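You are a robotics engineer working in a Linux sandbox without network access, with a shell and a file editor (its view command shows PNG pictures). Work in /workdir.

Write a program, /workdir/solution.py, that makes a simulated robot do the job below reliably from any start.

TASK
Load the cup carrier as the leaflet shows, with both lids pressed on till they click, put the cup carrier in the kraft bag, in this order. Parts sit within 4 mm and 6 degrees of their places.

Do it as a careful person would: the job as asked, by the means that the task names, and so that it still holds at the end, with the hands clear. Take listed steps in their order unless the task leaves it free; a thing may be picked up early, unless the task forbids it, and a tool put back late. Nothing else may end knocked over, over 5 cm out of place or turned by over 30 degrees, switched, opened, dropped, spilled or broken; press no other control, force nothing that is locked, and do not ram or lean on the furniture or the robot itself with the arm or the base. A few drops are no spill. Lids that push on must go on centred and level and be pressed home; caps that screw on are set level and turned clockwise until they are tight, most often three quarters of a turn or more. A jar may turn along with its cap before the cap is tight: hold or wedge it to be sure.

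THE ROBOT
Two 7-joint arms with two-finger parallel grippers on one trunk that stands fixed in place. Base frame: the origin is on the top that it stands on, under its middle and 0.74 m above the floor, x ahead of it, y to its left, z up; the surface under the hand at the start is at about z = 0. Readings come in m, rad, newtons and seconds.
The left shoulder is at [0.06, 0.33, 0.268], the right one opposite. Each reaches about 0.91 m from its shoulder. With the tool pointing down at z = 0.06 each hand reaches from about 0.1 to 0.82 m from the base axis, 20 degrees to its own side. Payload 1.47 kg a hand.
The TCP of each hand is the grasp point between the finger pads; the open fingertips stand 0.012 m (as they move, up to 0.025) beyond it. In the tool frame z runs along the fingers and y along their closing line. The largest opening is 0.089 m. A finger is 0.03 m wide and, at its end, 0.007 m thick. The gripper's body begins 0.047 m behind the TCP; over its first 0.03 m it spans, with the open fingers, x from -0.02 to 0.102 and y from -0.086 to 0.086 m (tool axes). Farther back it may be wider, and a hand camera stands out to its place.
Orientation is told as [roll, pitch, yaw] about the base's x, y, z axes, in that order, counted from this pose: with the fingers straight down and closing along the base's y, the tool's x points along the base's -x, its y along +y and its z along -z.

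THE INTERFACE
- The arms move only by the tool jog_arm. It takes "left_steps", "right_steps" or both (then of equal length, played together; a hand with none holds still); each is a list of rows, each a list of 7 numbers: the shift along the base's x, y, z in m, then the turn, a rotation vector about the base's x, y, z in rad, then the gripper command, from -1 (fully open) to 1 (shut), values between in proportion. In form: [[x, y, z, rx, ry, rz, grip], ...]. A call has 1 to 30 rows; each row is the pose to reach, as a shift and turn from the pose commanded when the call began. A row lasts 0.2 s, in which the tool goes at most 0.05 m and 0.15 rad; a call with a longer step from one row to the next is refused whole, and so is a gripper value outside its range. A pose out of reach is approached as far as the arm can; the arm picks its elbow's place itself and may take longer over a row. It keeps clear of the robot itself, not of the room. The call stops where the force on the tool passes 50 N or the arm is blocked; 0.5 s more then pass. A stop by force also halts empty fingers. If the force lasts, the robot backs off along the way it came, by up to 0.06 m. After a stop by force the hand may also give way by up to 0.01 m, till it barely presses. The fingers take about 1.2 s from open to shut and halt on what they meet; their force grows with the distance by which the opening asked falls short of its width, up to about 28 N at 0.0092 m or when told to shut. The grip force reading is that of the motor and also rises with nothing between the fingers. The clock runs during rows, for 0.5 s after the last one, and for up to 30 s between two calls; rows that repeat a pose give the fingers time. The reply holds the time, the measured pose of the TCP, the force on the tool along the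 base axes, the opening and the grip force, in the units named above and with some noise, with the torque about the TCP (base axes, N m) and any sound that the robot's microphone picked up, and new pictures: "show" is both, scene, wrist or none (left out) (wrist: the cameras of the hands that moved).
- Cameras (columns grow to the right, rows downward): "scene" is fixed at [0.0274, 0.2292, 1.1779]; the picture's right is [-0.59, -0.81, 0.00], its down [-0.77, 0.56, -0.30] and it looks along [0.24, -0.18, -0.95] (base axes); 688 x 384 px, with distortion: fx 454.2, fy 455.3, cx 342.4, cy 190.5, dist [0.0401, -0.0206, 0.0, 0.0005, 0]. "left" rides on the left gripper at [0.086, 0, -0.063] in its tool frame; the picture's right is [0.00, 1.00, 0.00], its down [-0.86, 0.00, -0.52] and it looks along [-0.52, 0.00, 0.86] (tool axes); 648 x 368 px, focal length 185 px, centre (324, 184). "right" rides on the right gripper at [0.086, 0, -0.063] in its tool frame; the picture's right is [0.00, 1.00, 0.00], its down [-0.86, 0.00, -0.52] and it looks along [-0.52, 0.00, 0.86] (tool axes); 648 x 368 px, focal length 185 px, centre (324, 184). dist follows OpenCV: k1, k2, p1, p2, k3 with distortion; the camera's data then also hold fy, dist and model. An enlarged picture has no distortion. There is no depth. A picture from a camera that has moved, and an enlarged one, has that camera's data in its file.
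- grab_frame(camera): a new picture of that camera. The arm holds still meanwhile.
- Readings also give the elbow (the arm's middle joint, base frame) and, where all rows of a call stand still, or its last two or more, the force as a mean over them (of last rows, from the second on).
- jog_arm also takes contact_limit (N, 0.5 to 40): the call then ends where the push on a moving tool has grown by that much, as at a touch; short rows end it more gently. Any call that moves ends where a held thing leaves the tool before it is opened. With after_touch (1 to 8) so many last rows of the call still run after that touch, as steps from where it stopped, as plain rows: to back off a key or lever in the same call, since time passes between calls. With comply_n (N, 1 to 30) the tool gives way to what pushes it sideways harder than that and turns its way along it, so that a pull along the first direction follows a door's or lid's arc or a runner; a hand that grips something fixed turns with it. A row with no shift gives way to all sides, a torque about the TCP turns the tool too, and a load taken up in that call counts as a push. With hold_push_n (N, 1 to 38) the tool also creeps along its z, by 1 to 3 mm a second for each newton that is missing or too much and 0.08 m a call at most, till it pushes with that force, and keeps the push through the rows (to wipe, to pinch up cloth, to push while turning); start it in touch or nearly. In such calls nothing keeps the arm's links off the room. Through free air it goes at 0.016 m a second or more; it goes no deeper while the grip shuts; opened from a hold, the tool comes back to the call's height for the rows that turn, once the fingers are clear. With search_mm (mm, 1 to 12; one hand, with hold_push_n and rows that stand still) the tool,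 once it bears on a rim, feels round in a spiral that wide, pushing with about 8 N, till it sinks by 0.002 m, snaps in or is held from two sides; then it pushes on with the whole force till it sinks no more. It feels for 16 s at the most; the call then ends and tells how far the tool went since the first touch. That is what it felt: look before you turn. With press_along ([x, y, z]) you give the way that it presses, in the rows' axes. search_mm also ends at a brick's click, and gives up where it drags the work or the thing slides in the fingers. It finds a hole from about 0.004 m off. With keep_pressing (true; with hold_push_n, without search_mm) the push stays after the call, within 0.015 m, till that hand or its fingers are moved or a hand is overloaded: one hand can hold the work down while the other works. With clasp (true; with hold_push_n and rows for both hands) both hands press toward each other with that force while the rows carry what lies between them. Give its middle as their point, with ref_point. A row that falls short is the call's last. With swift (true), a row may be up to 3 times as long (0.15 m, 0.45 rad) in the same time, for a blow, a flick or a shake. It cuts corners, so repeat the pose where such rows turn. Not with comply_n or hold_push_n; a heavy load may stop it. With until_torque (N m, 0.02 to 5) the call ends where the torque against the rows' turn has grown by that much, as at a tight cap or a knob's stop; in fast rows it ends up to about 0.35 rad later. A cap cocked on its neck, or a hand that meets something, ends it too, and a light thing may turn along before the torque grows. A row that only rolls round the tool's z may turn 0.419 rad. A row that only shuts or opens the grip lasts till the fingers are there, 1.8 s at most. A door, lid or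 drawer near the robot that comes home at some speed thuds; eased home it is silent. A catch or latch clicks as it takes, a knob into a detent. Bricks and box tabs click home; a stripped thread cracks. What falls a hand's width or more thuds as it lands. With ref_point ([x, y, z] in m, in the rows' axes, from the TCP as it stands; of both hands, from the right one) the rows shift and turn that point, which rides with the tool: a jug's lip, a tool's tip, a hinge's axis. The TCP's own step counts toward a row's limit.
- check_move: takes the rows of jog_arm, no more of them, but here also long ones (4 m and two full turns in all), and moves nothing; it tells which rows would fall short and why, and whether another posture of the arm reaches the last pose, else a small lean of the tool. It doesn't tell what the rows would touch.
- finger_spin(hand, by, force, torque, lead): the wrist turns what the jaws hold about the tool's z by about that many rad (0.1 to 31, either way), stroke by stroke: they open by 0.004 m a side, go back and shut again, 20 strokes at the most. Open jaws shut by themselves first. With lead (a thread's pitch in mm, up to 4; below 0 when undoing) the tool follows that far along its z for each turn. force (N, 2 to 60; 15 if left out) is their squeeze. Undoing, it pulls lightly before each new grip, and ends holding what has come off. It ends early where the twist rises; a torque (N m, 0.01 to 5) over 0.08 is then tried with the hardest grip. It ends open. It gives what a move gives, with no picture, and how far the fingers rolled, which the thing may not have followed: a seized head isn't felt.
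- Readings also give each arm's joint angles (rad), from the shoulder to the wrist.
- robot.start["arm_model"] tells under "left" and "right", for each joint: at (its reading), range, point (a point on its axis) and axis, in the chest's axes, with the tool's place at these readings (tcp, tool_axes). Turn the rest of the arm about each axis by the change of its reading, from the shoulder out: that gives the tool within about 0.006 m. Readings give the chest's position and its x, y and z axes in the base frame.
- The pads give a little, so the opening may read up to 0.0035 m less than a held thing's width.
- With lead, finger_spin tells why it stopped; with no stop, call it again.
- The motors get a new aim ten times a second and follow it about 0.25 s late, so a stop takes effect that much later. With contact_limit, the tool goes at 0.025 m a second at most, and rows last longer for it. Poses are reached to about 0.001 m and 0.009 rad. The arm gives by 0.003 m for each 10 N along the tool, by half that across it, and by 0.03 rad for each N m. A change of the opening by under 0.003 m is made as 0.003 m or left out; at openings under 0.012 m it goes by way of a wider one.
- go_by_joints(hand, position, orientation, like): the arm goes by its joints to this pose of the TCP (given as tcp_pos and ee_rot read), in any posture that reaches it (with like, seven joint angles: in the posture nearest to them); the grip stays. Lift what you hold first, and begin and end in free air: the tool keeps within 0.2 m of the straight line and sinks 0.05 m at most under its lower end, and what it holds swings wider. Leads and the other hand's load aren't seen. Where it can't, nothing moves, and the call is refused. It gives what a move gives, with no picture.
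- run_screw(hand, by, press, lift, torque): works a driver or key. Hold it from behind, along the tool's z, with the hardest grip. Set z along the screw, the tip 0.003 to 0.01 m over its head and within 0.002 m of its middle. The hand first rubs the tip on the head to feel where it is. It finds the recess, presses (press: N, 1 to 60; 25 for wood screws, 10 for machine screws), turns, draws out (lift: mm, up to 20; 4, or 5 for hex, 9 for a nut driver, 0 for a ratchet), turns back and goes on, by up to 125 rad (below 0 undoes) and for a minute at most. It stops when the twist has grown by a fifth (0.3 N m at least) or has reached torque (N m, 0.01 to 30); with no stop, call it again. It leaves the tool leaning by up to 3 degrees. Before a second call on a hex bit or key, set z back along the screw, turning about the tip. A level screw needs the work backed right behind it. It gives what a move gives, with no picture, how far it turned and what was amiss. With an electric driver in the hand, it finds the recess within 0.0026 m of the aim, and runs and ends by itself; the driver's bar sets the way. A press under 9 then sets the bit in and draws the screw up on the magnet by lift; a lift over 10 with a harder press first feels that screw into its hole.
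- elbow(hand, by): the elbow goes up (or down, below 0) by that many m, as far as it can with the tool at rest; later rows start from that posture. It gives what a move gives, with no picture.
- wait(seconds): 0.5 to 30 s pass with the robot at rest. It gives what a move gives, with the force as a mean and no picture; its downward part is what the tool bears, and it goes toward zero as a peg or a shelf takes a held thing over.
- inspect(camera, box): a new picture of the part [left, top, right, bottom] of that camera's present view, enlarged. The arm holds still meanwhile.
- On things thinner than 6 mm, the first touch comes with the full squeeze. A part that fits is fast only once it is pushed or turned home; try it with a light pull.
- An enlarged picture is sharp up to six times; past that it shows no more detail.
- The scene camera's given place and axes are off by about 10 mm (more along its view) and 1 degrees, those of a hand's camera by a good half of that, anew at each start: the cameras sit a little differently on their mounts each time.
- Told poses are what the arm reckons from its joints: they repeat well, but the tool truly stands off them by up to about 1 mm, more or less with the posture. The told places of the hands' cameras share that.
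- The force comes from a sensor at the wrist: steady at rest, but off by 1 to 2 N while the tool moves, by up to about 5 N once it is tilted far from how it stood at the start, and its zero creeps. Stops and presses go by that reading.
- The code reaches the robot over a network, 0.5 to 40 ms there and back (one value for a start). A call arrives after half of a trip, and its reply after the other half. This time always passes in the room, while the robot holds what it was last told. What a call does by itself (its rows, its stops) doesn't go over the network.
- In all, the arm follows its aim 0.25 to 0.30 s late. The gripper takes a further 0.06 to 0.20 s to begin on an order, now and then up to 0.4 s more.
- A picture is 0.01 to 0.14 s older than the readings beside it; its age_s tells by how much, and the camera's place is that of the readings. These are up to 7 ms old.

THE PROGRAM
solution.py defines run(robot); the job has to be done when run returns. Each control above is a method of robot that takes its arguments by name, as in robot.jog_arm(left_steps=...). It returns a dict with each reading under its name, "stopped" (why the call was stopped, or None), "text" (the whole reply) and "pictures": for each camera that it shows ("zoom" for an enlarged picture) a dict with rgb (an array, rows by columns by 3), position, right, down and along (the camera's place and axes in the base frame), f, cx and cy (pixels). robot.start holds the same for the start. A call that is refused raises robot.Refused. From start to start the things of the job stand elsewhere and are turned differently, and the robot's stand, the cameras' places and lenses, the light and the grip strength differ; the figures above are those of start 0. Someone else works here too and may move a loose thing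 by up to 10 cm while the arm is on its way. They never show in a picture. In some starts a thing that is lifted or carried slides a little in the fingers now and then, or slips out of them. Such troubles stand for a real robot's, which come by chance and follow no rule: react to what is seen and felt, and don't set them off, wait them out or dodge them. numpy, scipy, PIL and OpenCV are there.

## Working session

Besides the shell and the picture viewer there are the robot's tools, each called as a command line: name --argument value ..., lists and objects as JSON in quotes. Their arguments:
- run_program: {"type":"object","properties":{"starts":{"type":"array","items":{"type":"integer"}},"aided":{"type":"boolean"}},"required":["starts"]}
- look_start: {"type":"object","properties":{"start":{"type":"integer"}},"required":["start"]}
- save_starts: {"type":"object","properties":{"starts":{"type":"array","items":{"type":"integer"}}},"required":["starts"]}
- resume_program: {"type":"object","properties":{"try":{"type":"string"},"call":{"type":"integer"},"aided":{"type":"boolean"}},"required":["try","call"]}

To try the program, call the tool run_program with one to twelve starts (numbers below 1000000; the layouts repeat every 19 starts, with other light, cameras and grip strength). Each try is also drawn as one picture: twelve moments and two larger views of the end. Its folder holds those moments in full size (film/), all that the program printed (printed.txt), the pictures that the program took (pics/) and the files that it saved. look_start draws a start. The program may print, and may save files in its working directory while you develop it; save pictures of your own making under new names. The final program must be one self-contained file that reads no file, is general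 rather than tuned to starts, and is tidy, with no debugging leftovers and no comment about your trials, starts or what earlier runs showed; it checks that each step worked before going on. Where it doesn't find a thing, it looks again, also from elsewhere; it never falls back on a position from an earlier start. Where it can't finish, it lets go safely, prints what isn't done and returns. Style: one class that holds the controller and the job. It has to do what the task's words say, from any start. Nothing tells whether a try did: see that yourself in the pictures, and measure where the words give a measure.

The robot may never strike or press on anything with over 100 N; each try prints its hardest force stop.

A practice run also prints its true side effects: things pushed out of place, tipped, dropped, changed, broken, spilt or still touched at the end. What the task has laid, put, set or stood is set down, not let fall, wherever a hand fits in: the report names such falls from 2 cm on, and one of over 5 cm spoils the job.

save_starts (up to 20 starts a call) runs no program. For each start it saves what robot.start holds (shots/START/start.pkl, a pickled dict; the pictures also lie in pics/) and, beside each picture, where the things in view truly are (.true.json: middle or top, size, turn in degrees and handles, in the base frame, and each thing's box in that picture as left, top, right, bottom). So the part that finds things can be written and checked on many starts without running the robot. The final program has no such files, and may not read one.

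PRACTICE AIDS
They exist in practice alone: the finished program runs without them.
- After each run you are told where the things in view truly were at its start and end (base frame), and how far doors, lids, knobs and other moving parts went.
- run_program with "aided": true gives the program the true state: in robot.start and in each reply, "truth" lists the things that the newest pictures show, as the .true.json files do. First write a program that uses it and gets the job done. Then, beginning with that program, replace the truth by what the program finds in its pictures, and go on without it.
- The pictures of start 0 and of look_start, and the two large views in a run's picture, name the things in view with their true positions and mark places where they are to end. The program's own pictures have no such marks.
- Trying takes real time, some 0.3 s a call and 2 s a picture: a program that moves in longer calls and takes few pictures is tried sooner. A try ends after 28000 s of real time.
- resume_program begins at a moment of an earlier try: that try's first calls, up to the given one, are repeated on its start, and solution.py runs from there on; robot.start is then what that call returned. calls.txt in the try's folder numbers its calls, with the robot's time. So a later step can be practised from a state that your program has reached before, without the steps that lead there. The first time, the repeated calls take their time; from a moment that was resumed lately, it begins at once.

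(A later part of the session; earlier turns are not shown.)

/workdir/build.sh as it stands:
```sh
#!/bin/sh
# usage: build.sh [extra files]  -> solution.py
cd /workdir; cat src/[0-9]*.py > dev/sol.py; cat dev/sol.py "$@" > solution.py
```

```bash
cd /workdir && cat src/70_job.py; cat dev/trace.py dev/resume.py dev/tr.sh dev/par.sh dev/pl.py
```

```text
    # ------------------------------------------------------------------------------ handling

    def rise(self):
        """Take the working hand straight up to where it can travel."""
        tool = self.tool(self.working)
        up = headroom(self.held.kind, tool @ np.linalg.inv(self.way.tool)) if self.held else self.hover - tool[2, 3]
        if up > 0.002:
            self.glide(self.working, pose(Z * up) @ tool, 0.02 if self.held else 0.03)

    def check_grip(self):
        """Let the held thing follow the hand, or raise Missing if the fingers have lost it."""
        thing = self.held
        thing.frame = self.tool(self.working) @ np.linalg.inv(self.way.tool)
        if self.reply[self.working + "_grip_width"] < self.way.gripped - 0.004:
            self.held, origin = None, self.way.origin
            near = np.linalg.norm(origin.frame[:2, 3] - thing.frame[:2, 3]) < 0.05
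            thing.base, thing.place = (origin.base, origin.place) if near else (None, pose(thing.frame[:3, 3] * [1, 1, 0]))
            raise Missing(thing)

    def measure_grasp(self, view):
        """See how the held thing sits in the fingers now; it may have slid and turned between them."""
        self.check_grip()
        thing, before = self.held, self.held.frame
        views, pinch, axes = [self.close_up(view, moved(before, SKINS[thing.kind]), 20)], moved(before, self.way.point), view.tool[:3, :3]
        starts = [(3 * slide + 0.15 * abs(turn) + 0.02 * bool(slide or turn), pose(-Z * slide) @ about(pinch, axes[:, 1] * turn) @ before)
                  for slide, turn in product((0, 0.004, 0.008, 0.012), (0, -0.06, 0.06, -0.14, 0.14, -0.25, 0.25))]
        if self.fit_from(thing, starts, views, 0.003, GRIPPED, axes) > 0.25:
            self.way.tool = np.linalg.inv(thing.frame) @ view.tool
        self.check_grip()

    def approach(self, hand, way, station):
        """Bring a hand, opened for a hold, above a station; tells whether it got there."""
        self.use(hand)
        self.grip(hand, way.spread)
        self.hover = self.tool_at(hand, station.above)[0, 2, 3]
        return self.travel(hand, station.above)

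    def take(self, plan):
        """Pick a thing up as planned; tells whether the arm got to it."""
        thing, hand, way = plan.thing, plan.hand, plan.way
        if thing.kind != "carrier":
            thing.frame = thing.frame @ np.linalg.inv(steadied(thing.frame, way.point)) @ plan.pick.tool @ np.linalg.inv(way.tool)
        if not self.approach(hand, way, plan.pick):
            return False
        self.watch(thing)
        if not self.glide(hand, pose(Z * 0.04) @ steadied(thing.frame, way.point) @ way.tool, 0.02):
            return False
        self.watch(thing)
        if not self.reach(hand, steadied(thing.frame, way.point) @ way.tool):
            return False
        gripped = self.grip(hand, max(way.width - 0.011, 0))
        if abs(gripped - way.width) > 0.0045:
            self.grip(hand, way.spread)
            return False
        grasp = np.linalg.inv(self.tool(hand)) @ thing.frame
        pinch = moved(grasp, way.point)
        grasp = pose(-Y * pinch[1]) @ about(pinch, np.cross(grasp[:3, :3] @ way.tool[:3, 1], Y)) @ grasp
        self.way = SimpleNamespace(tool=np.linalg.inv(grasp), point=way.point, width=way.width, cost=0, gripped=gripped,
                                   origin=Thing(thing.kind, thing.place, thing.base))
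        self.held, thing.base = thing, None
        self.measure_grasp(self.look())
        self.rise()
        self.check_grip()
        return True

    def felt(self):
        """The force and the torque on the working hand at rest."""
        self.call("wait", seconds=0.5)
        return np.array([self.reply[self.working + name] for name in ("_contact_force", "_ft_torque")])

    def lower(self, tool):
        """Let the held thing down until it bears on something; tells whether that is at this tool pose."""
        self.reach(self.working, pose(-Z * 0.0025) @ tool)
        return self.tool(self.working)[2, 3] - tool[2, 3] < 0.003

    def press_on(self, tool):
        """Ease the held lid over the rim that it meets at this tool pose and press it; tells whether it clicked.

        A lid that is centred sinks freely for a few mm. Else the torque tells on which side it has caught.
        """
        hand, rim, self.clicked = self.working, tool[2, 3], False
        for _ in range(8):
            self.reach(hand, pose(Z * 0.003) @ tool)
            if self.reply["stopped"]:
                return self.clicked
            self.glide(hand, pose(Z * 0.003) @ tool, 0.01)
            free = self.felt()
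            self.glide(hand, pose(-Z * 0.0045) @ tool, 0.0015)
            force, torque = self.felt() - free
            self.check_grip()
            reached = self.tool(hand)[:3, 3]
            if reached[2] < rim - 0.0019 or self.clicked:
                break
            caught = reached + np.cross(force, torque) / max(force @ force, 1) - self.held.frame[:3, 3]
            rim, tool[:2, 3] = max(rim, reached[2]), reached[:2] + 0.001 * unit(caught[:2])
            self.jog(hand, [(0, 0, 0.007, 0, 0, 0)])
        else:
            return False
        for force in (22, 28, 34):
            if not self.clicked:
                self.jog(hand, np.zeros((6, 6)), hold_push_n=force, press_along=[0, 0, -1])
        self.jog(hand, [(0, 0, GIVE * (self.felt() - free)[0, 2], 0, 0, 0)])
        return self.clicked

    def put(self, plan):
        """Set the held thing into its seat as planned and let go; tells whether it went in."""
        thing, hand, base = plan.thing, plan.hand, plan.seat.base
        seat = Thing(thing.kind, plan.seat.place, base)
        seat.frame = plan.place.tool @ np.linalg.inv(plan.way.tool)
        if not self.travel(hand, plan.place.above):
            return False
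        self.hover = self.tool(hand)[2, 3]
        for shift in [] if seat.entry is None else seat.entry[1:3]:
            if not self.glide(hand, pose(shift) @ plan.place.tool, 0.01):
                return False
        for near in (False, True):
            if near and not self.glide(hand, pose(Z * (APPROACH[thing.kind] if base else 0.03)) @ seat.frame @ self.way.tool, 0.02):
                return False
            self.check_grip()
            self.measure_grasp(self.watch(base) if base else self.look())
            if np.linalg.norm(turn_between(plan.place.tool, seat.frame @ self.way.tool)) > 0.1:
                return False
        pressed = thing.kind == "lid" and bool(base)
        if not (self.press_on if pressed else self.lower)(seat.frame @ self.way.tool):
            return False
        self.check_grip()
        self.grip(hand, self.way.width + RELEASE)
        self.held, thing.base, thing.place = None, base, seat.place @ pose(-Z * 0.005 * pressed)
        self.rise()
        self.watch(thing)
        return True

    def straighten(self, straw):
        """Look closely at a straw in its hole; tells whether it stands upright. If not, pinch it along its lean."""
        seat = min(self.seats(straw), key=lambda seat: np.linalg.norm(seat.place[:3, 3] - straw.place[:3, 3]))
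        leaning, straw.place = straw.place, seat.place
        picks = list(self.picks(straw, ROUND[np.abs(ROUND[:, :2, 1] @ leaning[:2, 2]) > 0.95 * lean(leaning) - 0.002]))
        hand, way, pick = max(picks, key=lambda pick: pick[2].merit - pick[1].cost + 0.2 * (pick[0] == self.working), default=[None] * 3)
        straw.place, upright = leaning, False
        if hand and self.approach(hand, way, pick):
            seen = self.locate(straw, [self.close_up(self.look(), moved(seat.frame, SKINS["straw"]), 30)], 0.004) > SURE + 0.1
            upright = seen and lean(straw.frame) < 0.04
            aligned = seen and not upright and abs(unit(straw.frame[:2, 2]) @ pick.tool[:2, 1]) > 0.8
            if aligned and self.glide(hand, pose(Z * 0.04) @ pick.tool, 0.02) and self.reach(hand, pick.tool):
                self.grip(hand, 0)
                self.grip(hand, way.spread)
        self.rise()
        return upright

    def push(self, thing):
        """Push a thing that no hand can grip to where it has more room, and raise Missing; return if there is no way."""
        plan = not thing.base and self.plan_push(thing)
        if plan:
            hand, tool = plan.hand, plan.station.tool
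            self.failures.append((hand, tool))
            if self.approach(hand, plan.way, plan.station) and self.glide(hand, pose(Z * 0.08) @ tool, 0.02):
                self.watch(thing)
                if self.reach(hand, tool):
                    self.reach(hand, pose(plan.stroke) @ tool)
                    self.glide(hand, pose(-0.01 * unit(plan.stroke)) @ self.tool(hand), 0.005)
                    thing.frame = pose(plan.shift) @ thing.frame
            raise Missing(thing)

    def let_go(self):
        """Stand whatever is held on a free spot, or else let it straight down, and draw the hand back."""
        try:
            plan = self.held and self.plan_shift(self.held, list(self.picks(self.held)))
            if plan:
                self.put(plan)
        except Missing:
            pass
        if self.held:
            self.lower(pose(-Z * self.held.frame[2, 3]) @ self.tool(self.working))
            self.grip(self.working, self.way.width + RELEASE)
            self.held = None
        self.rise()

    # ------------------------------------------------------------------------------ the job

    def seats(self, thing):
        """The free places where a thing may end."""
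        if thing.kind == "carrier":
            return [Thing(thing.kind, pose((x, 0, 0.001), Z * np.pi / 2), self.all("bag")[0]) for x in (0, 0.012)]
        if thing.kind == "lid":
            seats = [Thing(thing.kind, pose(Z * 0.115), cup) for cup in self.all("cup")]
        else:
            seats = [Thing(thing.kind, pose(seat), self.all("carrier")[0]) for seat in SEATS[thing.kind]]
        if thing.kind == "cup":
            return [seats[thing.colour == "green"]]
        return [seat for seat in seats if not any(other is not thing and other.base is seat.base and
                                                  np.linalg.norm(other.place[:2, 3] - seat.place[:2, 3]) < 0.01 for other in self.things)]

    def seated(self, thing):
        """Whether a thing is in its place. A lid is given a cup for its base only once it has clicked."""
        middle = Z * SKINS[thing.kind][:, 2].max() / 2
        leeway = 0.025 if thing.kind == "carrier" else 0.01
        return any(thing.base is seat.base and lean(thing.place) < 0.15
                   and np.linalg.norm(moved(thing.place, middle) - moved(seat.place, middle)) < leeway for seat in self.seats(thing))

    def undone(self):
        parts = [thing for kind in ORDER for thing in sorted(self.all(kind), key=lambda thing: thing.colour != "red")]
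        return [part for part in parts if not self.seated(part)]

    def advance(self, part):
        """Do the next move toward seating a part."""
        plan = self.next_move(part)
        if not plan:
            if not self.held:
                self.push(part)
            raise Unfinished(f"no hand can bring a {part.kind} to its place")
        for step, station, target in ((self.take, plan.pick, plan.thing), (self.put, plan.place, plan.seat.base))[bool(self.held):]:
            if not step(plan):
                self.failures.append((plan.hand, station.tool))
                raise Missing(*[target][:bool(target) and len(self.failures) % 2 == 0])

    def recover(self, part, missing):
        """Draw back and look for the things that were not where they had been."""
        while missing:
            try:
                self.rise()
                thing = missing.pop(0)
                if not self.find_again(thing) and not thing.base and (thing is part or thing.kind in ("carrier", "bag")):
                    raise Unfinished(f"a {thing.kind} is nowhere to be seen")
            except Missing as more:
                missing += more.args
        self.rise()

    def pack(self):
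        self.survey()
        tries = Counter()
        while self.undone():
            part = self.undone()[0]
            if not tries[part]:
                self.vouched, self.failures = [], []
            tries[part] += 1
            if tries[part] > 14:
                raise Unfinished(f"a {part.kind} does not go into its place")
            try:
                self.advance(part)
            except Missing as missing:
                self.recover(part, list(missing.args))
        for straw in self.all("straw"):
            if not any(self.straighten(straw) for _ in range(7)):
                print("A straw was not seen to stand upright in its hole.")

    def work(self):
        try:
            self.pack()
        except (Unfinished, self.robot.Refused) as reason:
            self.let_go()
            left = [part.kind for part in self.undone()] if self.ground else ORDER
            print(f"Stopped, since {reason}. Not in place: {', '.join(left)}.")
        self.park(self.working)


def run(robot):
    Packer(robot).work()


# ---- development trace
import pickle, time, traceback, sys
np.set_printoptions(precision=1, suppress=True, linewidth=200)
NAMES = {'cup carrier': 'carrier', 'black tea cup': 'cup', 'green tea cup': 'cup', 'syrup vial': 'vial', 'paper-wrapped straw': 'straw',
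         'napkin bundle': 'napkin', 'sip lid': 'lid', 'kraft bag': 'bag', 'leaflet': 'leaflet', 'straw stand': 'stand'}
MID = dict(carrier=0.0885, cup=0.0575, vial=0.035, straw=0.075, napkin=0.045, lid=0.01, bag=0.075, leaflet=0.133, stand=0.02)


class Spy:
    def __init__(s, robot, log):
        s.r, s.log, s.truth, s.start, s.Refused, s.n, s.time = robot, log, [], robot.start, robot.Refused, 0, 0

    def __getattr__(s, name):
        def f(**kw):
            s.n += 1
            try: r = getattr(s.r, name)(**kw)
            except s.Refused as e:
                s.log('  REFUSED', name, str(e)[:200]); raise
            s.time = r.get('time', s.time)
            if r.get('truth') is not None and r.get('pictures'): s.truth = r['truth']
            heard = [l for l in r['text'].split('\n') if l.startswith('heard')]
            if r['stopped'] or heard or 'hold_push_n' in kw:
                h = 'left' if 'left_steps' in kw or kw.get('hand') == 'left' else 'right'
                s.log('  ', name, str(r['stopped'])[:110], heard, np.array(r.get(h + '_tcp_pos', 0)) * 1e3, r.get(h + '_contact_force'), r.get(h + '_grip_width'))
            return r
        return f


class Traced(Packer):
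    def __init__(s, robot):
        s.file = open('trace.txt', 'w'); s.fits = []; s.snaps = []; s.depth = 0; s.quiet = False
        super().__init__(Spy(robot, s.log))

    def log(s, *a):
        print('%4d %5.0f' % (s.robot.n, s.robot.time), *a, file=s.file, flush=True)

    def err(s, thing):
        c = moved(thing.frame, Z * MID[thing.kind])
        T = [t for t in s.robot.truth if NAMES.get(t['name']) == thing.kind]
        if not T: return ''
        t = min(T, key=lambda t: np.linalg.norm(c - t['centre']))
        return 'err %s tilt %.1f/%s' % ((c - t['centre']) * 1e3, np.degrees(np.arccos(min(thing.frame[2, 2], 1))), t.get('tilt'))

    def fit(s, thing, views, reach, leeway=STANDING, axes=np.eye(3)):
        before = thing.frame
        state = [(t.kind, t.frame, t is thing) for t in s.things]
        q = super().fit(thing, views, reach, leeway, axes)
        if len(views) == 1 and not s.quiet:
            zoom = views[0].focal > 190
            n = sum(len(e) for _, e in s.sightings(thing, views))
            if zoom or n > 0.3 * len(EDGES[thing.kind]):
                d = (moved(thing.frame, Z * MID[thing.kind]) - moved(before, Z * MID[thing.kind])) @ axes * 1e3
                if zoom or q < 0.36:
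                    s.log('   fit#%d' % len(s.fits), 'HELD' if leeway is GRIPPED else 'zoom' if zoom else 'wide', thing.kind, 'q %.2f n %d' % (q, n), 'd', d, np.degrees(turn_between(before, thing.frame) @ axes), s.err(thing))
                s.fits.append(dict(kind=thing.kind, before=before, after=thing.frame, view=views[0], reach=reach, leeway=leeway, axes=axes, q=q, state=state,
                                   mounts={h: m.copy() for h, m in s.mounts.items()}, truth=s.robot.truth, call=s.robot.n))
        return q

    def survey(s):
        super().survey()
        s.log('survey', [(t.kind, t.colour, (t.frame[:3, 3] * 1e3).round().tolist()) for t in s.things])

    def take(s, plan):
        thing = plan.thing
        s.log('TAKE', thing.kind, plan.hand, 'lean %.0f' % np.degrees(lean(plan.pick.tool @ DOWN)), 'margins %.2f %.2f' % (plan.pick.margin, plan.place.margin), thing.frame[:3, 3] * 1e3, '->', plan.seat.base and plan.seat.base.kind)
        r = super().take(plan)
        if not r: s.log('  NOT TAKEN', s.reply[plan.hand + '_grip_width']); print('not taken', thing.kind, s.robot.n)
        return r

    def put(s, plan):
        thing = plan.thing
        s.log('PUT', thing.kind, plan.seat.base and plan.seat.base.kind, 'width %.4f' % s.way.gripped)
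        r = super().put(plan)
        s.log('  done' if r else '  NOT IN', thing.place[:3, 3] * 1e3, 'lean %.1f' % np.degrees(lean(thing.place)))
        if not r: print('not in', thing.kind, s.robot.n)
        elif not s.seated(thing): print('shifted' if not plan.seat.base else 'NOT SEATED', thing.kind, s.robot.n)
        return r

    def measure_grasp(s, view):
        s.check_grip()
        thing = s.held; before = thing.frame; s.quiet = True; n = len(s.fits)
        state = [(t.kind, t.frame, t is thing) for t in s.things]
        super().measure_grasp(view)
        s.quiet = False
        axes = view.tool[:3, :3]; after = thing.frame
        q = Packer.fit(s, thing, [s.zoomed], 0.002, GRIPPED, axes); thing.frame = after
        d = (moved(after, s.way.point) - moved(before, s.way.point)) @ axes * 1e3
        s.log('   fit#%d' % n, 'HELD', thing.kind, 'q %.2f' % q, 'd', d, np.degrees(turn_between(before, after) @ axes), s.err(thing))
        s.fits.append(dict(kind=thing.kind, before=before, after=after, view=s.zoomed, reach=0.003, leeway=GRIPPED, axes=axes, q=q, state=state, gripped=s.way.gripped,
                           mounts={h: m.copy() for h, m in s.mounts.items()}, truth=s.robot.truth, call=s.robot.n))

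    def fit_from(s, thing, starts, views, *a):
        if len(starts) < 2 or s.quiet: return super().fit_from(thing, starts, views, *a)
        before = thing.frame; s.quiet = True; q = super().fit_from(thing, starts, views, *a); s.quiet = False
        if len(views) == 1:
            s.log('   fit#%d' % len(s.fits), 'multi', thing.kind, 'q %.2f' % q, s.err(thing))
            s.fits.append(dict(kind=thing.kind, before=before, after=thing.frame, view=views[0], reach=a[0], leeway=a[1], axes=np.eye(3), q=q, state=[(t.kind, t.frame, t is thing) for t in s.things],
                               mounts={h: m.copy() for h, m in s.mounts.items()}, truth=s.robot.truth, call=s.robot.n))
        return q

    def straighten(s, straw):
        s.snap('straighten'); n = s.robot.n; r = super().straighten(straw); s.log('STRAIGHTEN', r, s.robot.n - n, 'calls'); return r

    def grip(s, hand, opening):
        r = super().grip(hand, opening)
        if np.linalg.norm(s.reply[hand + '_contact_force']) > 5: s.log('  grip force', s.reply[hand + '_contact_force'])
        return r

    def close_up(s, *a, **k):
        s.zoomed = super().close_up(*a, **k); return s.zoomed

    def snap(s, tag, **extra):
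        index = {id(t): i for i, t in enumerate(s.things)}
        way = s.held and {k: v for k, v in vars(s.way).items() if k != 'origin'}
        s.snaps.append(dict(tag=tag, call=s.robot.n, things=[(t.kind, t.place, index.get(id(t.base)), t.colour) for t in s.things], held=index.get(id(s.held)), way=way,
                            reply={k: v for k, v in s.reply.items() if k != 'pictures'}, mounts={h: m.copy() for h, m in s.mounts.items()},
                            opening=dict(s.opening), working=s.working, truth=s.robot.truth, start={k: v for k, v in s.robot.start.items() if k != 'pictures'},
                            ground=s.ground and s.ground.points, failures=list(s.failures), hover=s.hover, **extra))
        s.log('  snap#%d' % (len(s.snaps) - 1), tag)

    def travel(s, hand, goal):
        r = super().travel(hand, goal)
        if not r: s.snap('travel failed', hand=hand, goal=goal)
        return r

    def advance(s, part):
        s.snap('advance ' + part.kind, part=s.things.index(part))
        try: super().advance(part)
        except Missing as m:
            s.log('  MISSING', [t.kind for t in m.args]); raise

    def glide(s, hand, target, *a, **k):
        r = super().glide(hand, target, *a, **k)
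        if not r and not s.reply['stopped'] and np.linalg.norm(s.tool(hand)[:3, 3] - target[:3, 3]) > 0.0045:
            s.log('  SHORT', (s.tool(hand)[:3, 3] - target[:3, 3]) * 1e3, s.reply['text'][:300].replace('\n', ' | ')); s.snap('short', hand=hand, target=target)
        return r

    def search(s, thing, views, spot, radius):
        s.snap('search ' + thing.kind, thing=s.things.index(thing), views=[{k: v for k, v in vars(v).items() if k != 'features'} for v in views], spot=spot, radius=radius)
        t = time.process_time(); r = super().search(thing, views, spot, radius)
        s.log('  search %.2f' % r[0], r[1] is not None and (r[1][:3, 3] * 1e3, '%.0f' % np.degrees(lean(r[1]))), '%.0fs' % (time.process_time() - t)); return r

    def find_again(s, thing):
        before = thing.frame
        s.log('FIND AGAIN', thing.kind); print('find again', thing.kind, s.robot.n)
        r = super().find_again(thing)
        s.log('  found', r, (thing.frame[:3, 3] - before[:3, 3]) * 1e3, s.err(thing), [(t['centre'], t.get('tilt')) for t in s.robot.truth if NAMES.get(t['name']) == thing.kind]); return r


def finish(c, job):
    try: job()
    except Exception:
        traceback.print_exc(file=c.file); traceback.print_exc(limit=-2, file=sys.stdout)
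    finally:
        for f in c.fits:
            if not isinstance(f['view'], dict): f['view'] = vars(f['view'])
        pickle.dump(c.fits, open('fits.pkl', 'wb')); pickle.dump(c.snaps, open('snaps.pkl', 'wb')); c.file.close()


def run(robot):
    c = Traced(robot); finish(c, c.work)


def resumed(robot, run, start, i, cls=None):
    S = pickle.load(open(f'/workdir/runs/{run:03d}_start{start}/snaps.pkl', 'rb'))[i]
    class R:
        start, Refused = S['start'], robot.Refused
        def __getattr__(s, n): return getattr(robot, n)
    c = (cls or Traced)(R())
    c.things = [Thing(k, p, None, col) for k, p, b, col in S['things']]
    for t, (k, p, b, col) in zip(c.things, S['things']): t.base = None if b is None else c.things[b]
    c.reply, c.mounts, c.opening, c.working, c.hover = S['reply'], S['mounts'], S['opening'], S['working'], S['hover']
    c.ground = Delaunay(S['ground']); c.robot.n = S['call']; c.survey = lambda: None
    return c
#!/bin/sh
# tr.sh RUN START FROM TO
awk -v a=$3 -v b=$4 '$1>=a && $1<=b' /workdir/runs/$(printf %03d $1)_start$2/trace.txt | sed 's/the force on the tool changed by as much as was asked[^[]*/TOUCH /; s/; the commanded pose is now the measured one//; s/jog_arm stopped in/stop/' | cut -c1-190
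#!/bin/sh
export OMP_NUM_THREADS=1 OPENBLAS_NUM_THREADS=1
cd /workdir; python3 $1 0 1 2 3 4 5 6 7 8 9 > /tmp/a.txt 2>&1 &  python3 $1 10 11 12 13 14 15 16 17 18 > /tmp/b.txt 2>&1; wait; cat /tmp/a.txt /tmp/b.txt
import sys,time; sys.path.insert(0,'dev')
from fake import *; from sol import *
def show(p):
    return p.thing.kind[:3]+' %s%.0f %.1f/%.1f'%(p.hand[0],np.degrees(lean(p.pick.tool@DOWN)),p.pick.margin,p.place.margin)
for n in map(int,sys.argv[1:]):
    t=time.time(); c=Packer(Fake(n)); c.things=truths(load(n)['truth']); o=[]
    c.ground = Delaunay(np.vstack([moved(thing.frame, SKINS[thing.kind])[:, :2] for thing in c.things if thing.kind != "leaflet"]))
    for _ in range(16):
        if not c.undone(): break
        x=c.undone()[0]; p=c.next_move(x)
        if not p: o.append(x.kind+' NONE'); break
        c.working=p.hand; p.thing.base=p.seat.base; p.thing.frame=p.place.tool@np.linalg.inv(p.way.tool)
        o.append(show(p) if p.seat.base else 'SHIFT %s %s'%(show(p),p.thing.frame[:2,3]))
    print(n,' | '.join(o),round(time.time()-t),flush=True)
```

```bash
cd /workdir && ./build.sh dev/trace.py && time dev/par.sh dev/pl.py
```

```text
0 via l17 1.0/1.0 | via l26 1.0/0.9 | nap l34 0.5/0.4 | cup l0 1.0/0.9 | cup l0 1.0/0.8 | lid l0 1.0/0.8 | lid r0 0.7/0.8 | str l0 1.0/1.0 | str l0 1.0/1.0 | car r0 1.0/1.0 13
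1 via l17 1.0/1.0 | via r0 1.0/0.3 | nap r34 0.5/0.4 | cup r0 1.0/0.9 | cup r0 0.9/0.9 | lid l9 1.0/0.8 | lid l0 1.0/0.8 | str l0 1.0/1.0 | str r0 1.0/0.7 | car r0 1.0/1.0 19
2 via l17 1.0/1.0 | via l9 1.0/0.5 | nap l34 0.5/0.4 | cup l0 1.0/0.9 | cup l0 1.0/0.9 | SHIFT car l0 1.0/1.0 [0.32 0.22] | lid l26 0.7/0.7 | lid l26 0.5/0.7 | str l0 1.0/1.0 | str l0 0.9/1.0 | car l0 1.0/1.0 30
3 via l17 1.0/1.0 | via l34 1.0/0.4 | SHIFT car l0 1.0/1.0 [0.4  0.14] | nap l34 0.6/0.4 | cup l0 1.0/0.9 | cup l0 1.0/0.9 | lid l26 0.5/0.7 | lid l0 1.0/0.8 | str l0 1.0/1.0 | str l0 1.0/1.0 | car l0 1.0/1.0 17
4 via l17 1.0/1.0 | via l17 1.0/1.0 | nap r34 0.5/0.4 | SHIFT car r0 1.0/1.0 [0.18 0.04] | cup r0 0.6/0.9 | cup r0 1.0/0.8 | lid r0 1.0/0.8 | lid r0 0.6/0.8 | str r17 1.0/1.0 | str r0 0.8/1.0 | car r0 1.0/1.0 29
5 via l17 1.0/1.0 | via l17 1.0/1.0 | nap l34 0.5/0.4 | cup l0 1.0/0.9 | cup l17 1.0/1.0 | lid l0 1.0/0.8 | lid l0 1.0/0.8 | str l0 1.0/1.0 | str l0 1.0/1.0 | car r0 1.0/1.0 14
6 via r17 0.9/1.0 | SHIFT car r0 1.0/1.0 [0.28 0.02] | via l17 1.0/1.0 | nap l34 0.4/0.4 | cup l0 1.0/0.9 | cup l0 1.0/0.9 | lid r9 0.9/0.8 | lid l0 1.0/0.8 | str l0 1.0/1.0 | str l0 1.0/1.0 | car r0 1.0/1.0 24
7 via l17 1.0/1.0 | via l0 0.3/0.3 | nap l34 0.6/0.3 | cup l0 1.0/0.9 | cup l0 1.0/0.9 | lid r9 0.6/0.8 | lid l17 1.0/0.8 | str l0 1.0/1.0 | str l0 1.0/0.7 | car r0 1.0/1.0 13
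8 via l17 1.0/1.0 | via r17 1.0/1.0 | nap r41 1.0/0.4 | cup l17 0.9/1.0 | cup l0 1.0/0.8 | lid l0 1.0/0.8 | lid l0 1.0/0.8 | str l0 1.0/1.0 | str r0 1.0/1.0 | car r0 1.0/1.0 16
9 via l17 1.0/1.0 | via l17 1.0/1.0 | nap l34 0.6/0.4 | cup l0 1.0/0.9 | cup l0 1.0/0.5 | lid l0 1.0/0.8 | lid r17 0.4/0.8 | str r0 1.0/1.0 | str r0 1.0/1.0 | car r0 1.0/1.0 12
10 via l26 0.2/0.9 | via l0 0.6/0.3 | nap l34 0.6/0.4 | cup l0 1.0/0.9 | cup l0 1.0/0.9 | lid l0 1.0/0.8 | lid l0 1.0/0.8 | str l0 1.0/1.0 | str r9 1.0/0.9 | car r0 1.0/1.0 15
11 via l17 1.0/1.0 | via l0 1.0/0.3 | nap l34 0.6/0.4 | cup r0 1.0/0.9 | cup l0 1.0/0.9 | lid l0 1.0/0.8 | lid l0 1.0/0.8 | str l0 1.0/1.0 | str l0 1.0/1.0 | car r0 1.0/1.0 12
12 via l17 1.0/1.0 | via r0 1.0/0.2 | SHIFT car r0 1.0/1.0 [ 0.36 -0.2 ] | nap r34 0.5/0.4 | cup r0 1.0/0.9 | cup r9 0.9/1.0 | lid l0 0.5/0.8 | lid l17 0.8/0.8 | str l0 1.0/1.0 | str r0 1.0/1.0 | car r0 1.0/1.0 26
13 via l26 1.0/0.8 | SHIFT car l0 1.0/1.0 [0.24 0.06] | via l17 1.0/1.0 | nap l41 0.0/0.1 | cup l0 1.0/0.9 | cup l0 1.0/0.9 | lid r0 0.6/0.8 | lid l0 1.0/0.8 | str l0 1.0/1.0 | str l0 1.0/1.0 | car r0 1.0/1.0 99
14 via l17 1.0/0.9 | via l17 1.0/1.0 | nap l34 0.5/0.4 | cup l0 1.0/0.9 | cup l0 1.0/0.4 | lid l0 1.0/0.8 | lid r9 0.9/0.8 | str l0 1.0/1.0 | str l0 1.0/1.0 | car r0 1.0/1.0 13
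15 via l17 1.0/1.0 | via l17 1.0/1.0 | nap l34 0.6/0.4 | cup l0 0.9/0.6 | cup l0 1.0/0.9 | lid l0 1.0/0.8 | lid l26 0.6/0.7 | str l0 1.0/1.0 | str l0 1.0/1.0 | car r0 1.0/1.0 15
16 via l17 1.0/1.0 | via l0 1.0/0.3 | nap l34 0.6/0.4 | cup l0 1.0/0.9 | cup l9 1.0/0.4 | lid l26 1.0/0.7 | lid l0 1.0/0.8 | str l0 1.0/1.0 | str l0 1.0/1.0 | car l0 1.0/1.0 13
17 via l17 1.0/1.0 | via l17 1.0/1.0 | nap l34 0.6/0.4 | SHIFT car r9 0.2/1.0 [ 0.2  -0.16] | cup r0 1.0/0.9 | cup r9 1.0/1.0 | lid r17 0.3/0.8 | lid r0 1.0/0.8 | str r0 1.0/1.0 | str r0 1.0/1.0 | car r0 1.0/1.0 28
18 via l26 1.0/0.9 | via l17 1.0/1.0 | nap l34 0.6/0.4 | cup l0 1.0/0.9 | cup l0 1.0/0.9 | lid l0 1.0/0.8 | lid r0 0.7/0.8 | str r0 1.0/1.0 | str r0 1.0/1.0 | car r0 1.0/1.0 14
real	3m54.355s
user	6m54.106s
sys	0m5.929s
```

run_program --starts '[4,6,24,13,32,23]' --aided true

```text
start 4: the program ran to its end; ended at 318 s after 214 calls; force stops 0; side effects: none; picture: runs/036_start4/film.png
truly, at the start (base frame, m): cup carrier middle [0.37, -0.136, 0.089], turned 51.0 degrees; black tea cup middle [0.064, -0.073, 0.058], turned -42.0 degrees; syrup vial middle [0.12, 0.086, 0.035], turned 19.0 degrees; green tea cup middle [0.211, -0.102, 0.058], turned -24.0 degrees; syrup vial middle [0.24, 0.066, 0.035], turned -78.0 degrees; paper-wrapped straw middle [0.043, 0.172, 0.08], turned -60.0 degrees; paper-wrapped straw middle [0.0, 0.147, 0.08], turned -60.0 degrees; napkin bundle middle [-0.064, 0.109, 0.05], turned -150.0 degrees; sip lid middle [0.292, -0.006, 0.01], turned -129.0 degrees; sip lid middle [0.158, 0.19, 0.01], turned -42.0 degrees; kraft bag middle [0.473, -0.319, 0.075]; leaflet middle [0.415, 0.233, 0.133], turned -43.0 degrees
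truly, at the end (base frame, m): cup carrier middle [0.369, -0.137, 0.089], turned 51.0 degrees; black tea cup middle [0.064, -0.073, 0.058], turned -42.0 degrees; syrup vial middle [0.372, -0.076, 0.047], turned -20.0 degrees; green tea cup middle [0.211, -0.102, 0.058], turned -24.0 degrees; syrup vial middle [0.31, -0.153, 0.047], turned 108.0 degrees; paper-wrapped straw middle [0.043, 0.172, 0.08], turned -60.0 degrees; paper-wrapped straw middle [0.0, 0.147, 0.08], turned -60.0 degrees; napkin bundle middle [-0.064, 0.109, 0.05], turned -150.0 degrees; sip lid middle [0.292, -0.006, 0.01], turned -129.0 degrees; sip lid middle [0.158, 0.19, 0.01], turned -42.0 degrees; kraft bag middle [0.473, -0.319, 0.075]; straw stand middle [-0.021, 0.134, 0.02], turned -150.0 degrees
not taken napkin 178
not taken napkin 180
find again napkin 180
find again cup 214
Stopped, since the left arm finds no way to its resting place. Not in place: napkin, cup, cup, lid, lid, straw, straw, carrier.

start 6: the program ran to its end; ended at 774 s after 590 calls; force stops 0; side effects: none; picture: runs/036_start6/film.png
truly, at the start (base frame, m): cup carrier middle [0.322, -0.068, 0.089], turned 141.0 degrees; black tea cup middle [0.285, 0.233, 0.058], turned -123.0 degrees; syrup vial middle [0.179, 0.235, 0.035], turned 143.0 degrees; green tea cup middle [0.388, 0.15, 0.058], turned -106.0 degrees; syrup vial middle [0.328, 0.443, 0.035], turned -121.0 degrees; paper-wrapped straw middle [0.33, 0.335, 0.08], turned -90.0 degrees; paper-wrapped straw middle [0.28, 0.335, 0.08], turned -90.0 degrees; napkin bundle middle [0.205, 0.335, 0.05], turned 180.0 degrees; sip lid middle [0.032, 0.184, 0.01], turned -131.0 degrees; sip lid middle [0.401, 0.264, 0.01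], turned -3.0 degrees; kraft bag middle [0.259, -0.31, 0.075]
truly, at the end (base frame, m): cup carrier middle [0.267, -0.311, 0.089], turned -90.0 degrees; black tea cup middle [0.251, -0.259, 0.07], turned 27.0 degrees; syrup vial middle [0.305, -0.263, 0.047], turned 19.0 degrees; green tea cup middle [0.251, -0.362, 0.07], turned -81.0 degrees; syrup vial middle [0.305, -0.36, 0.047], turned 131.0 degrees; paper-wrapped straw middle [0.303, -0.391, 0.087], turned 105.0 degrees; paper-wrapped straw middle [0.305, -0.232, 0.087], turned 165.0 degrees; napkin bundle middle [0.303, -0.311, 0.057], turned 89.0 degrees; sip lid middle [0.251, -0.259, 0.132], turned -85.0 degrees; sip lid middle [0.251, -0.362, 0.132], turned 11.0 degrees; kraft bag middle [0.256, -0.31, 0.071]
find again carrier 208
shifted carrier 295

start 24: the program ran to its end; ended at 681 s after 592 calls; force stops 0; side effects: none; picture: runs/036_start24/film.png
truly, at the start (base frame, m): cup carrier middle [0.347, -0.094, 0.089], turned -12.0 degrees; black tea cup middle [0.41, 0.303, 0.058], turned -78.0 degrees; syrup vial middle [0.353, 0.425, 0.035], turned 5.0 degrees; green tea cup middle [0.205, 0.323, 0.058], turned -161.0 degrees; syrup vial middle [0.111, 0.11, 0.035], turned -77.0 degrees; paper-wrapped straw middle [0.315, 0.193, 0.08], turned -94.0 degrees; paper-wrapped straw middle [0.265, 0.196, 0.08], turned -94.0 degrees; napkin bundle middle [0.19, 0.202, 0.05], turned 176.0 degrees; sip lid middle [0.2, 0.068, 0.01], turned 85.0 degrees; sip lid middle [0.335, 0.081, 0.01], turned -120.0 degrees; kraft bag middle [0.259, -0.41, 0.075]
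truly, at the end (base frame, m): cup carrier middle [0.258, -0.411, 0.089], turned -90.0 degrees; black tea cup middle [0.242, -0.359, 0.07], turned 101.0 degrees; syrup vial middle [0.294, -0.46, 0.047], turned -131.0 degrees; green tea cup middle [0.241, -0.462, 0.07], turned 108.0 degrees; syrup vial middle [0.296, -0.362, 0.047], turned 87.0 degrees; paper-wrapped straw middle [0.295, -0.49, 0.087], turned 30.0 degrees; paper-wrapped straw middle [0.295, -0.331, 0.087], turned -105.0 degrees; napkin bundle middle [0.295, -0.412, 0.057], turned -90.0 degrees; sip lid middle [0.241, -0.462, 0.132], turned -21.0 degrees; sip lid middle [0.242, -0.359, 0.132], turned 105.0 degrees; kraft bag middle [0.256, -0.409, 0.075]
find again lid 307
find again straw 381
solution.py:1660: UserWarning: Gimbal lock detected. Setting third angle to zero since it is not possible to uniquely determine all angles.
  r = super().travel(hand, goal)
not in straw 429
not in straw 446
find again carrier 446

start 13: the program ran to its end; ended at 856 s after 639 calls; force stops 0; side effects: none; picture: runs/036_start13/film.png
truly, at the start (base frame, m): cup carrier middle [0.264, 0.013, 0.089], turned -171.0 degrees; black tea cup middle [0.386, 0.186, 0.058], turned -62.0 degrees; syrup vial middle [0.12, 0.574, 0.035], turned 135.0 degrees; green tea cup middle [0.26, 0.252, 0.058], turned -32.0 degrees; syrup vial middle [0.381, 0.425, 0.035], turned 130.0 degrees; paper-wrapped straw middle [0.287, 0.444, 0.08], turned -69.0 degrees; paper-wrapped straw middle [0.241, 0.426, 0.08], turned -69.0 degrees; napkin bundle middle [0.17, 0.399, 0.05], turned -159.0 degrees; sip lid middle [0.061, 0.158, 0.01], turned 154.0 degrees; sip lid middle [0.233, 0.561, 0.01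], turned -73.0 degrees; kraft bag middle [0.259, -0.21, 0.075]
truly, at the end (base frame, m): cup carrier middle [0.257, -0.211, 0.089], turned -90.0 degrees; black tea cup middle [0.24, -0.159, 0.07], turned -33.0 degrees; syrup vial middle [0.293, -0.26, 0.047], turned -31.0 degrees; green tea cup middle [0.239, -0.261, 0.07], turned -16.0 degrees; syrup vial middle [0.295, -0.162, 0.047], turned -155.0 degrees; paper-wrapped straw middle [0.295, -0.131, 0.087], turned 60.0 degrees; paper-wrapped straw middle [0.293, -0.291, 0.087], turned 90.0 degrees; napkin bundle middle [0.296, -0.211, 0.057], turned 89.0 degrees; sip lid middle [0.239, -0.261, 0.132], turned -12.0 degrees; sip lid middle [0.24, -0.159, 0.132], turned -163.0 degrees; kraft bag middle [0.257, -0.209, 0.075]
shifted carrier 222
find again lid 259
not in napkin 305
find again carrier 438
find again lid 462

start 32: the program ran to its end; ended at 688 s after 506 calls; force stops 0; side effects: none; picture: runs/036_start32/film.png
truly, at the start (base frame, m): cup carrier middle [0.264, 0.013, 0.089], turned -171.0 degrees; black tea cup middle [0.386, 0.186, 0.058], turned -62.0 degrees; syrup vial middle [0.12, 0.574, 0.035], turned 135.0 degrees; green tea cup middle [0.26, 0.252, 0.058], turned -32.0 degrees; syrup vial middle [0.381, 0.425, 0.035], turned 130.0 degrees; paper-wrapped straw middle [0.287, 0.444, 0.08], turned -69.0 degrees; paper-wrapped straw middle [0.241, 0.426, 0.08], turned -69.0 degrees; napkin bundle middle [0.17, 0.399, 0.05], turned -159.0 degrees; sip lid middle [0.061, 0.158, 0.01], turned 154.0 degrees; sip lid middle [0.233, 0.561, 0.01], turned -73.0 degrees; kraft bag middle [0.259, -0.21, 0.075]
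truly, at the end (base frame, m): cup carrier middle [0.258, -0.21, 0.089], turned -90.0 degrees; black tea cup middle [0.241, -0.158, 0.07], turned -33.0 degrees; syrup vial middle [0.295, -0.161, 0.047], turned 179.0 degrees; green tea cup middle [0.239, -0.261, 0.07], turned -17.0 degrees; syrup vial middle [0.295, -0.259, 0.047], turned -5.0 degrees; paper-wrapped straw middle [0.295, -0.13, 0.087], turned 75.0 degrees; paper-wrapped straw middle [0.294, -0.291, 0.087], turned -106.0 degrees; napkin bundle middle [0.297, -0.21, 0.057], turned 90.0 degrees; sip lid middle [0.239, -0.261, 0.132], turned -85.0 degrees; sip lid middle [0.241, -0.158, 0.132], turned -164.0 degrees; kraft bag middle [0.258, -0.209, 0.075]
shifted carrier 160
find again lid 195

start 23: the program ran to its end; ended at 575 s after 471 calls; force stops 0; side effects: none; picture: runs/036_start23/film.png
truly, at the start (base frame, m): cup carrier middle [0.37, -0.136, 0.089], turned 51.0 degrees; black tea cup middle [0.064, -0.073, 0.058], turned -42.0 degrees; syrup vial middle [0.12, 0.086, 0.035], turned 19.0 degrees; green tea cup middle [0.211, -0.102, 0.058], turned -24.0 degrees; syrup vial middle [0.24, 0.066, 0.035], turned -78.0 degrees; paper-wrapped straw middle [0.043, 0.172, 0.08], turned -60.0 degrees; paper-wrapped straw middle [0.0, 0.147, 0.08], turned -60.0 degrees; napkin bundle middle [-0.064, 0.109, 0.05], turned -150.0 degrees; sip lid middle [0.292, -0.006, 0.01], turned -129.0 degrees; sip lid middle [0.158, 0.19, 0.01], turned -42.0 degrees; kraft bag middle [0.473, -0.319, 0.075]
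truly, at the end (base frame, m): cup carrier middle [0.472, -0.321, 0.089], turned 135.0 degrees; black tea cup middle [0.52, -0.346, 0.07], turned -12.0 degrees; syrup vial middle [0.481, -0.383, 0.047], turned -11.0 degrees; green tea cup middle [0.446, -0.272, 0.07], turned 7.0 degrees; syrup vial middle [0.411, -0.312, 0.047], turned 146.0 degrees; paper-wrapped straw middle [0.502, -0.404, 0.087], turned 45.0 degrees; paper-wrapped straw middle [0.389, -0.29, 0.087], turned -90.0 degrees; napkin bundle middle [0.445, -0.348, 0.057], turned -45.0 degrees; sip lid middle [0.52, -0.346, 0.132], turned -114.0 degrees; sip lid middle [0.446, -0.272, 0.132], turned -102.0 degrees; kraft bag middle [0.471, -0.32, 0.075]
find again cup 145
shifted carrier 225
```

```bash
cd /workdir && dev/tr.sh 36 4 170 220; echo; dev/tr.sh 36 24 370 470; echo; dev/tr.sh 36 13 250 330
```

```text
 170   240    fit#57 zoom carrier q 0.74 n 131 d [ 1.1  0.2 -1.7] [-0.  -0.  -0.4] err [-0.6 -0.4 -2.2] tilt 0.0/0
 171   240    fit#58 HELD vial q 0.71 d [-0.3  0.3  0.5] [-0.   0.7 -0. ] err [-0.3 -0.3 -0.7] tilt 0.9/0
 172   243    stop row 10 (right hand): TOUCH [] [ 309.5 -153.    89.9] [0.0, 0.7, 1.0] 0.0221
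 177   247    fit#64 zoom vial q 0.78 n 45 d [-0.4 -0.2  0.6] [0.  0.1 0. ] err [-1.  -1.7  0.6] tilt 0.1/0
 177   247   done [-49.5  36.3  12.6] lean 0.1
 177   247   snap#2 advance napkin
 177   247 TAKE napkin right lean 34 margins 0.60 0.36 [-65.2 107.    4.8] -> carrier
 178   250   snap#3 travel failed
 178   250   NOT TAKEN 0.0636
 178   250   MISSING []
 179   252   snap#4 advance napkin
 179   252 TAKE napkin right lean 34 margins 0.15 0.36 [-65.2 107.    4.8] -> carrier
 180   254   snap#5 travel failed
 180   254   NOT TAKEN 0.0636
 180   254   MISSING ['napkin']
 180   254 FIND AGAIN napkin
 208   296   found True [ 0.6  2.  -0.2] err [-0.4 -0.2 -0.4] tilt 0.4/0 [([-0.064, 0.109, 0.05], 0)]
 208   296   snap#6 advance napkin
 208   296 TAKE napkin left lean 0 margins 0.31 1.00 [-64.6 109.    4.6] -> None
 214   318    fit#66 wide cup q 0.22 n 207 d [-0.4  0.9  0. ] [ 0. -0.  0.] err [ 0.1  0.2 -0.5] tilt 0.0/0
 214   318   MISSING ['cup']
 214   318 FIND AGAIN cup
 214   318   snap#7 travel failed
 214   318   snap#8 travel failed

 370   415    fit#148 multi straw q 0.62 err [ 1.   0.5 -0.1] tilt 0.6/0
 374   418    fit#150 multi straw q 0.72 err [ 0.8  0.1 -0.2] tilt 0.3/0
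 379   424    fit#151 HELD straw q 0.68 d [-1.9  0.1  1.8] [ 0.1  2.7 -0. ] err [ 2.   0.2 -1.9] tilt 3.0/0
 380   426 PUT straw carrier width 0.0097
 381   428    go_by_joints stopped (left hand): the held thing left the tool ['heard: thud'] [350.7  88.7 382.8] [-0.2, -0.9, -3.5] 0.0
 381   428   MISSING ['straw']
 381   428 FIND AGAIN straw
 401   445   snap#9 search straw
 401   445   search 0.90 (array([431.6, -20.2,   5. ]), '90') 4s
 401   445   found True [  79.  -107.1    5. ] err [ 0.6 -0.7 -0. ] tilt 90.0/90 [([0.315, 0.193, 0.08], 0), ([0.388, 0.042, 0.005], 90)]
 402   450   snap#10 advance straw
 402   450 TAKE straw left lean 0 margins 1.00 1.00 [431.6 -20.2   5. ] -> carrier
 407   463    fit#154 zoom straw q 0.83 n 114 d [ 0.3  0.2 -0.3] [-0.  -0.   0.1] err [ 0.3 -1.  -0.3] tilt 90.0/90
 411   466    fit#156 zoom straw q 0.94 n 101 d [-0.   0.  -0.1] [-0. -0. -0.] err [ 0.7 -1.1 -0.1] tilt 90.0/90
 416   471    fit#157 HELD straw q 0.85 d [-0.3 -0.3 -0. ] [ 0.   0.1 -0. ] err [-0.2 -0.8  0.1] tilt 90.1/90
 417   473 PUT straw carrier width 0.0099
 423   479    fit#158 HELD straw q 0.66 d [-0.3  0.3 -0.5] [-0.  1.  0.] err [ 0.1 -0.1  0.9] tilt 1.0/180
 428   482    fit#159 HELD straw q 0.64 d [0.1 0.2 0.1] [-0.  0. -0.] err [-0.   0.2  0.9] tilt 0.1/179
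 429   484    stop row 4 (left hand): TOUCH [] [438.  -56.9 173.8] [0.5, 0.2, -1.4] 0.0099
 429   484   NOT IN [433.9 -76.9  57.9] lean 0.1
 429   484   MISSING []
 430   486   snap#11 advance straw
 430   486 PUT straw carrier width 0.0099
 432   489   REFUSED go_by_joints it found no way there; nothing moved
 446   501   snap#12 travel failed
 446   501   NOT IN [449.9 264.6 431.5] lean 91.0
 446   501   MISSING ['carrier']
 446   501 FIND AGAIN carrier

 250   342    stop row 10 (left hand): TOUCH [] [291.   94.4  91.7] [0.3, 0.2, 1.5] 0.0216
 255   346    fit#65 zoom vial q 0.84 n 45 d [0.5 0.2 0.5] [ 0.4 -0.1  0. ] err [0.9 0.6 0.5] tilt 0.4/0
 255   346   done [49.6 36.4 12.5] lean 0.4
 255   346   snap#3 advance napkin
 255   346 TAKE napkin left lean 41 margins 0.02 0.13 [169.6 399.4   5.2] -> carrier
 259   383    fit#68 wide lid q 0.03 n 129 d [-0.2 -0.  -0. ] [ 0. -0. -0.] err [-1.5  0.6  0. ] tilt 0.0/0
 259   383   MISSING ['lid']
 259   383 FIND AGAIN lid
 279   400   found True [ 0.5  0.9 -0. ] err [-0.8  1.5  0. ] tilt 0.0/0 [([0.061, 0.158, 0.01], 0), ([0.233, 0.561, 0.01], 0)]
 279   400   snap#4 advance napkin
 279   400 TAKE napkin left lean 41 margins 0.03 0.13 [169.6 399.6   5.2] -> carrier
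 283   439    fit#71 wide lid q 0.04 n 129 d [-0.1  3.1 -0. ] [-0.  0. -0.] err [-1.   4.5  0. ] tilt 0.0/0
 284   439    fit#72 zoom napkin q 0.85 n 22 d [ 0.1  0.  -0.6] [-0.1 -0.1  0. ] err [-0.2  0.6 -0.4] tilt 0.3/0
 288   442    fit#76 zoom napkin q 0.86 n 22 d [-0.1  0.2 -0. ] [-0.1 -0.   0.1] err [-0.2  0.6 -0.5] tilt 0.2/0
 293   447    fit#77 HELD napkin q 0.82 d [-5.2 -0.   5.7] [-0.   4.2  0. ] err [ 0.1 -1.7 -8. ] tilt 4.1/0
 294   450 PUT napkin carrier width 0.0464
 298   455    fit#81 zoom carrier q 0.76 n 186 d [0.  0.  0.7] [ 0.  0. -0.] err [-0.3  1.8  0.2] tilt 0.0/0
 299   455    fit#82 HELD napkin q 0.70 d [-0.3 -0.  -0.8] [ 0.   1.4 -0. ] err [ 0.1 -2.1 -8.4] tilt 5.4/0
 303   458    fit#85 zoom carrier q 0.79 n 208 d [-0.   0.2  0.5] [-0.  0. -0.] err [-0.6  2.   0. ] tilt 0.0/0
 304   458    fit#86 HELD napkin q 0.74 d [ 0.5  0.  -0.5] [ 0.  -0.5 -0. ] err [ 0.7 -0.9 -7.2] tilt 0.2/5
 305   460    stop row 5 (left hand): TOUCH [] [241.6 100.1 152.7] [0.3, -0.1, 1.7] 0.0464
 305   460   NOT IN [240.6  95.2  58.8] lean 0.2
 305   460   MISSING []
 306   462   snap#5 advance napkin
 306   462 PUT napkin carrier width 0.0464
 310   464    fit#92 zoom carrier q 0.78 n 231 d [-0.1  0.   0.1] [-0.   0.  -0.1] err [-0.4  2.3 -0.4] tilt 0.0/0
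 311   464    fit#93 HELD napkin q 0.91 d [ 0.7 -0.  -0.7] [-0.  -1.4  0. ] err [ 0.1 -0.3 -6.8] tilt 1.7/6
 315   467    fit#96 zoom carrier q 0.79 n 210 d [-0.   0.1  0. ] [-0.  0. -0.] err [-0.4  2.3 -0.5] tilt 0.0/0
 316   467    fit#97 HELD napkin q 0.85 d [ 0.4 -0.  -0.1] [0.  0.3 0. ] err [-0.4 -0.1 -6.8] tilt 0.8/4
 322   474    fit#100 zoom napkin q 0.63 n 22 d [-0.2  0.5 -0.1] [-0.   0.  -0.1] err [-0.6 -0.8 -0.1] tilt 0.0/0
 322   474   done [-0.3 36.5 11.9] lean 0.0
 322   474   snap#6 advance cup
 322   474 TAKE cup left lean 0 margins 1.00 0.94 [385.6 186.2  -0. ] -> carrier
 327   480    fit#105 zoom cup q 0.96 n 163 d [0.  0.1 0.5] [ 0.  -0.  -0.2] err [-0.1  0.8 -0. ] tilt 0.0/0
```

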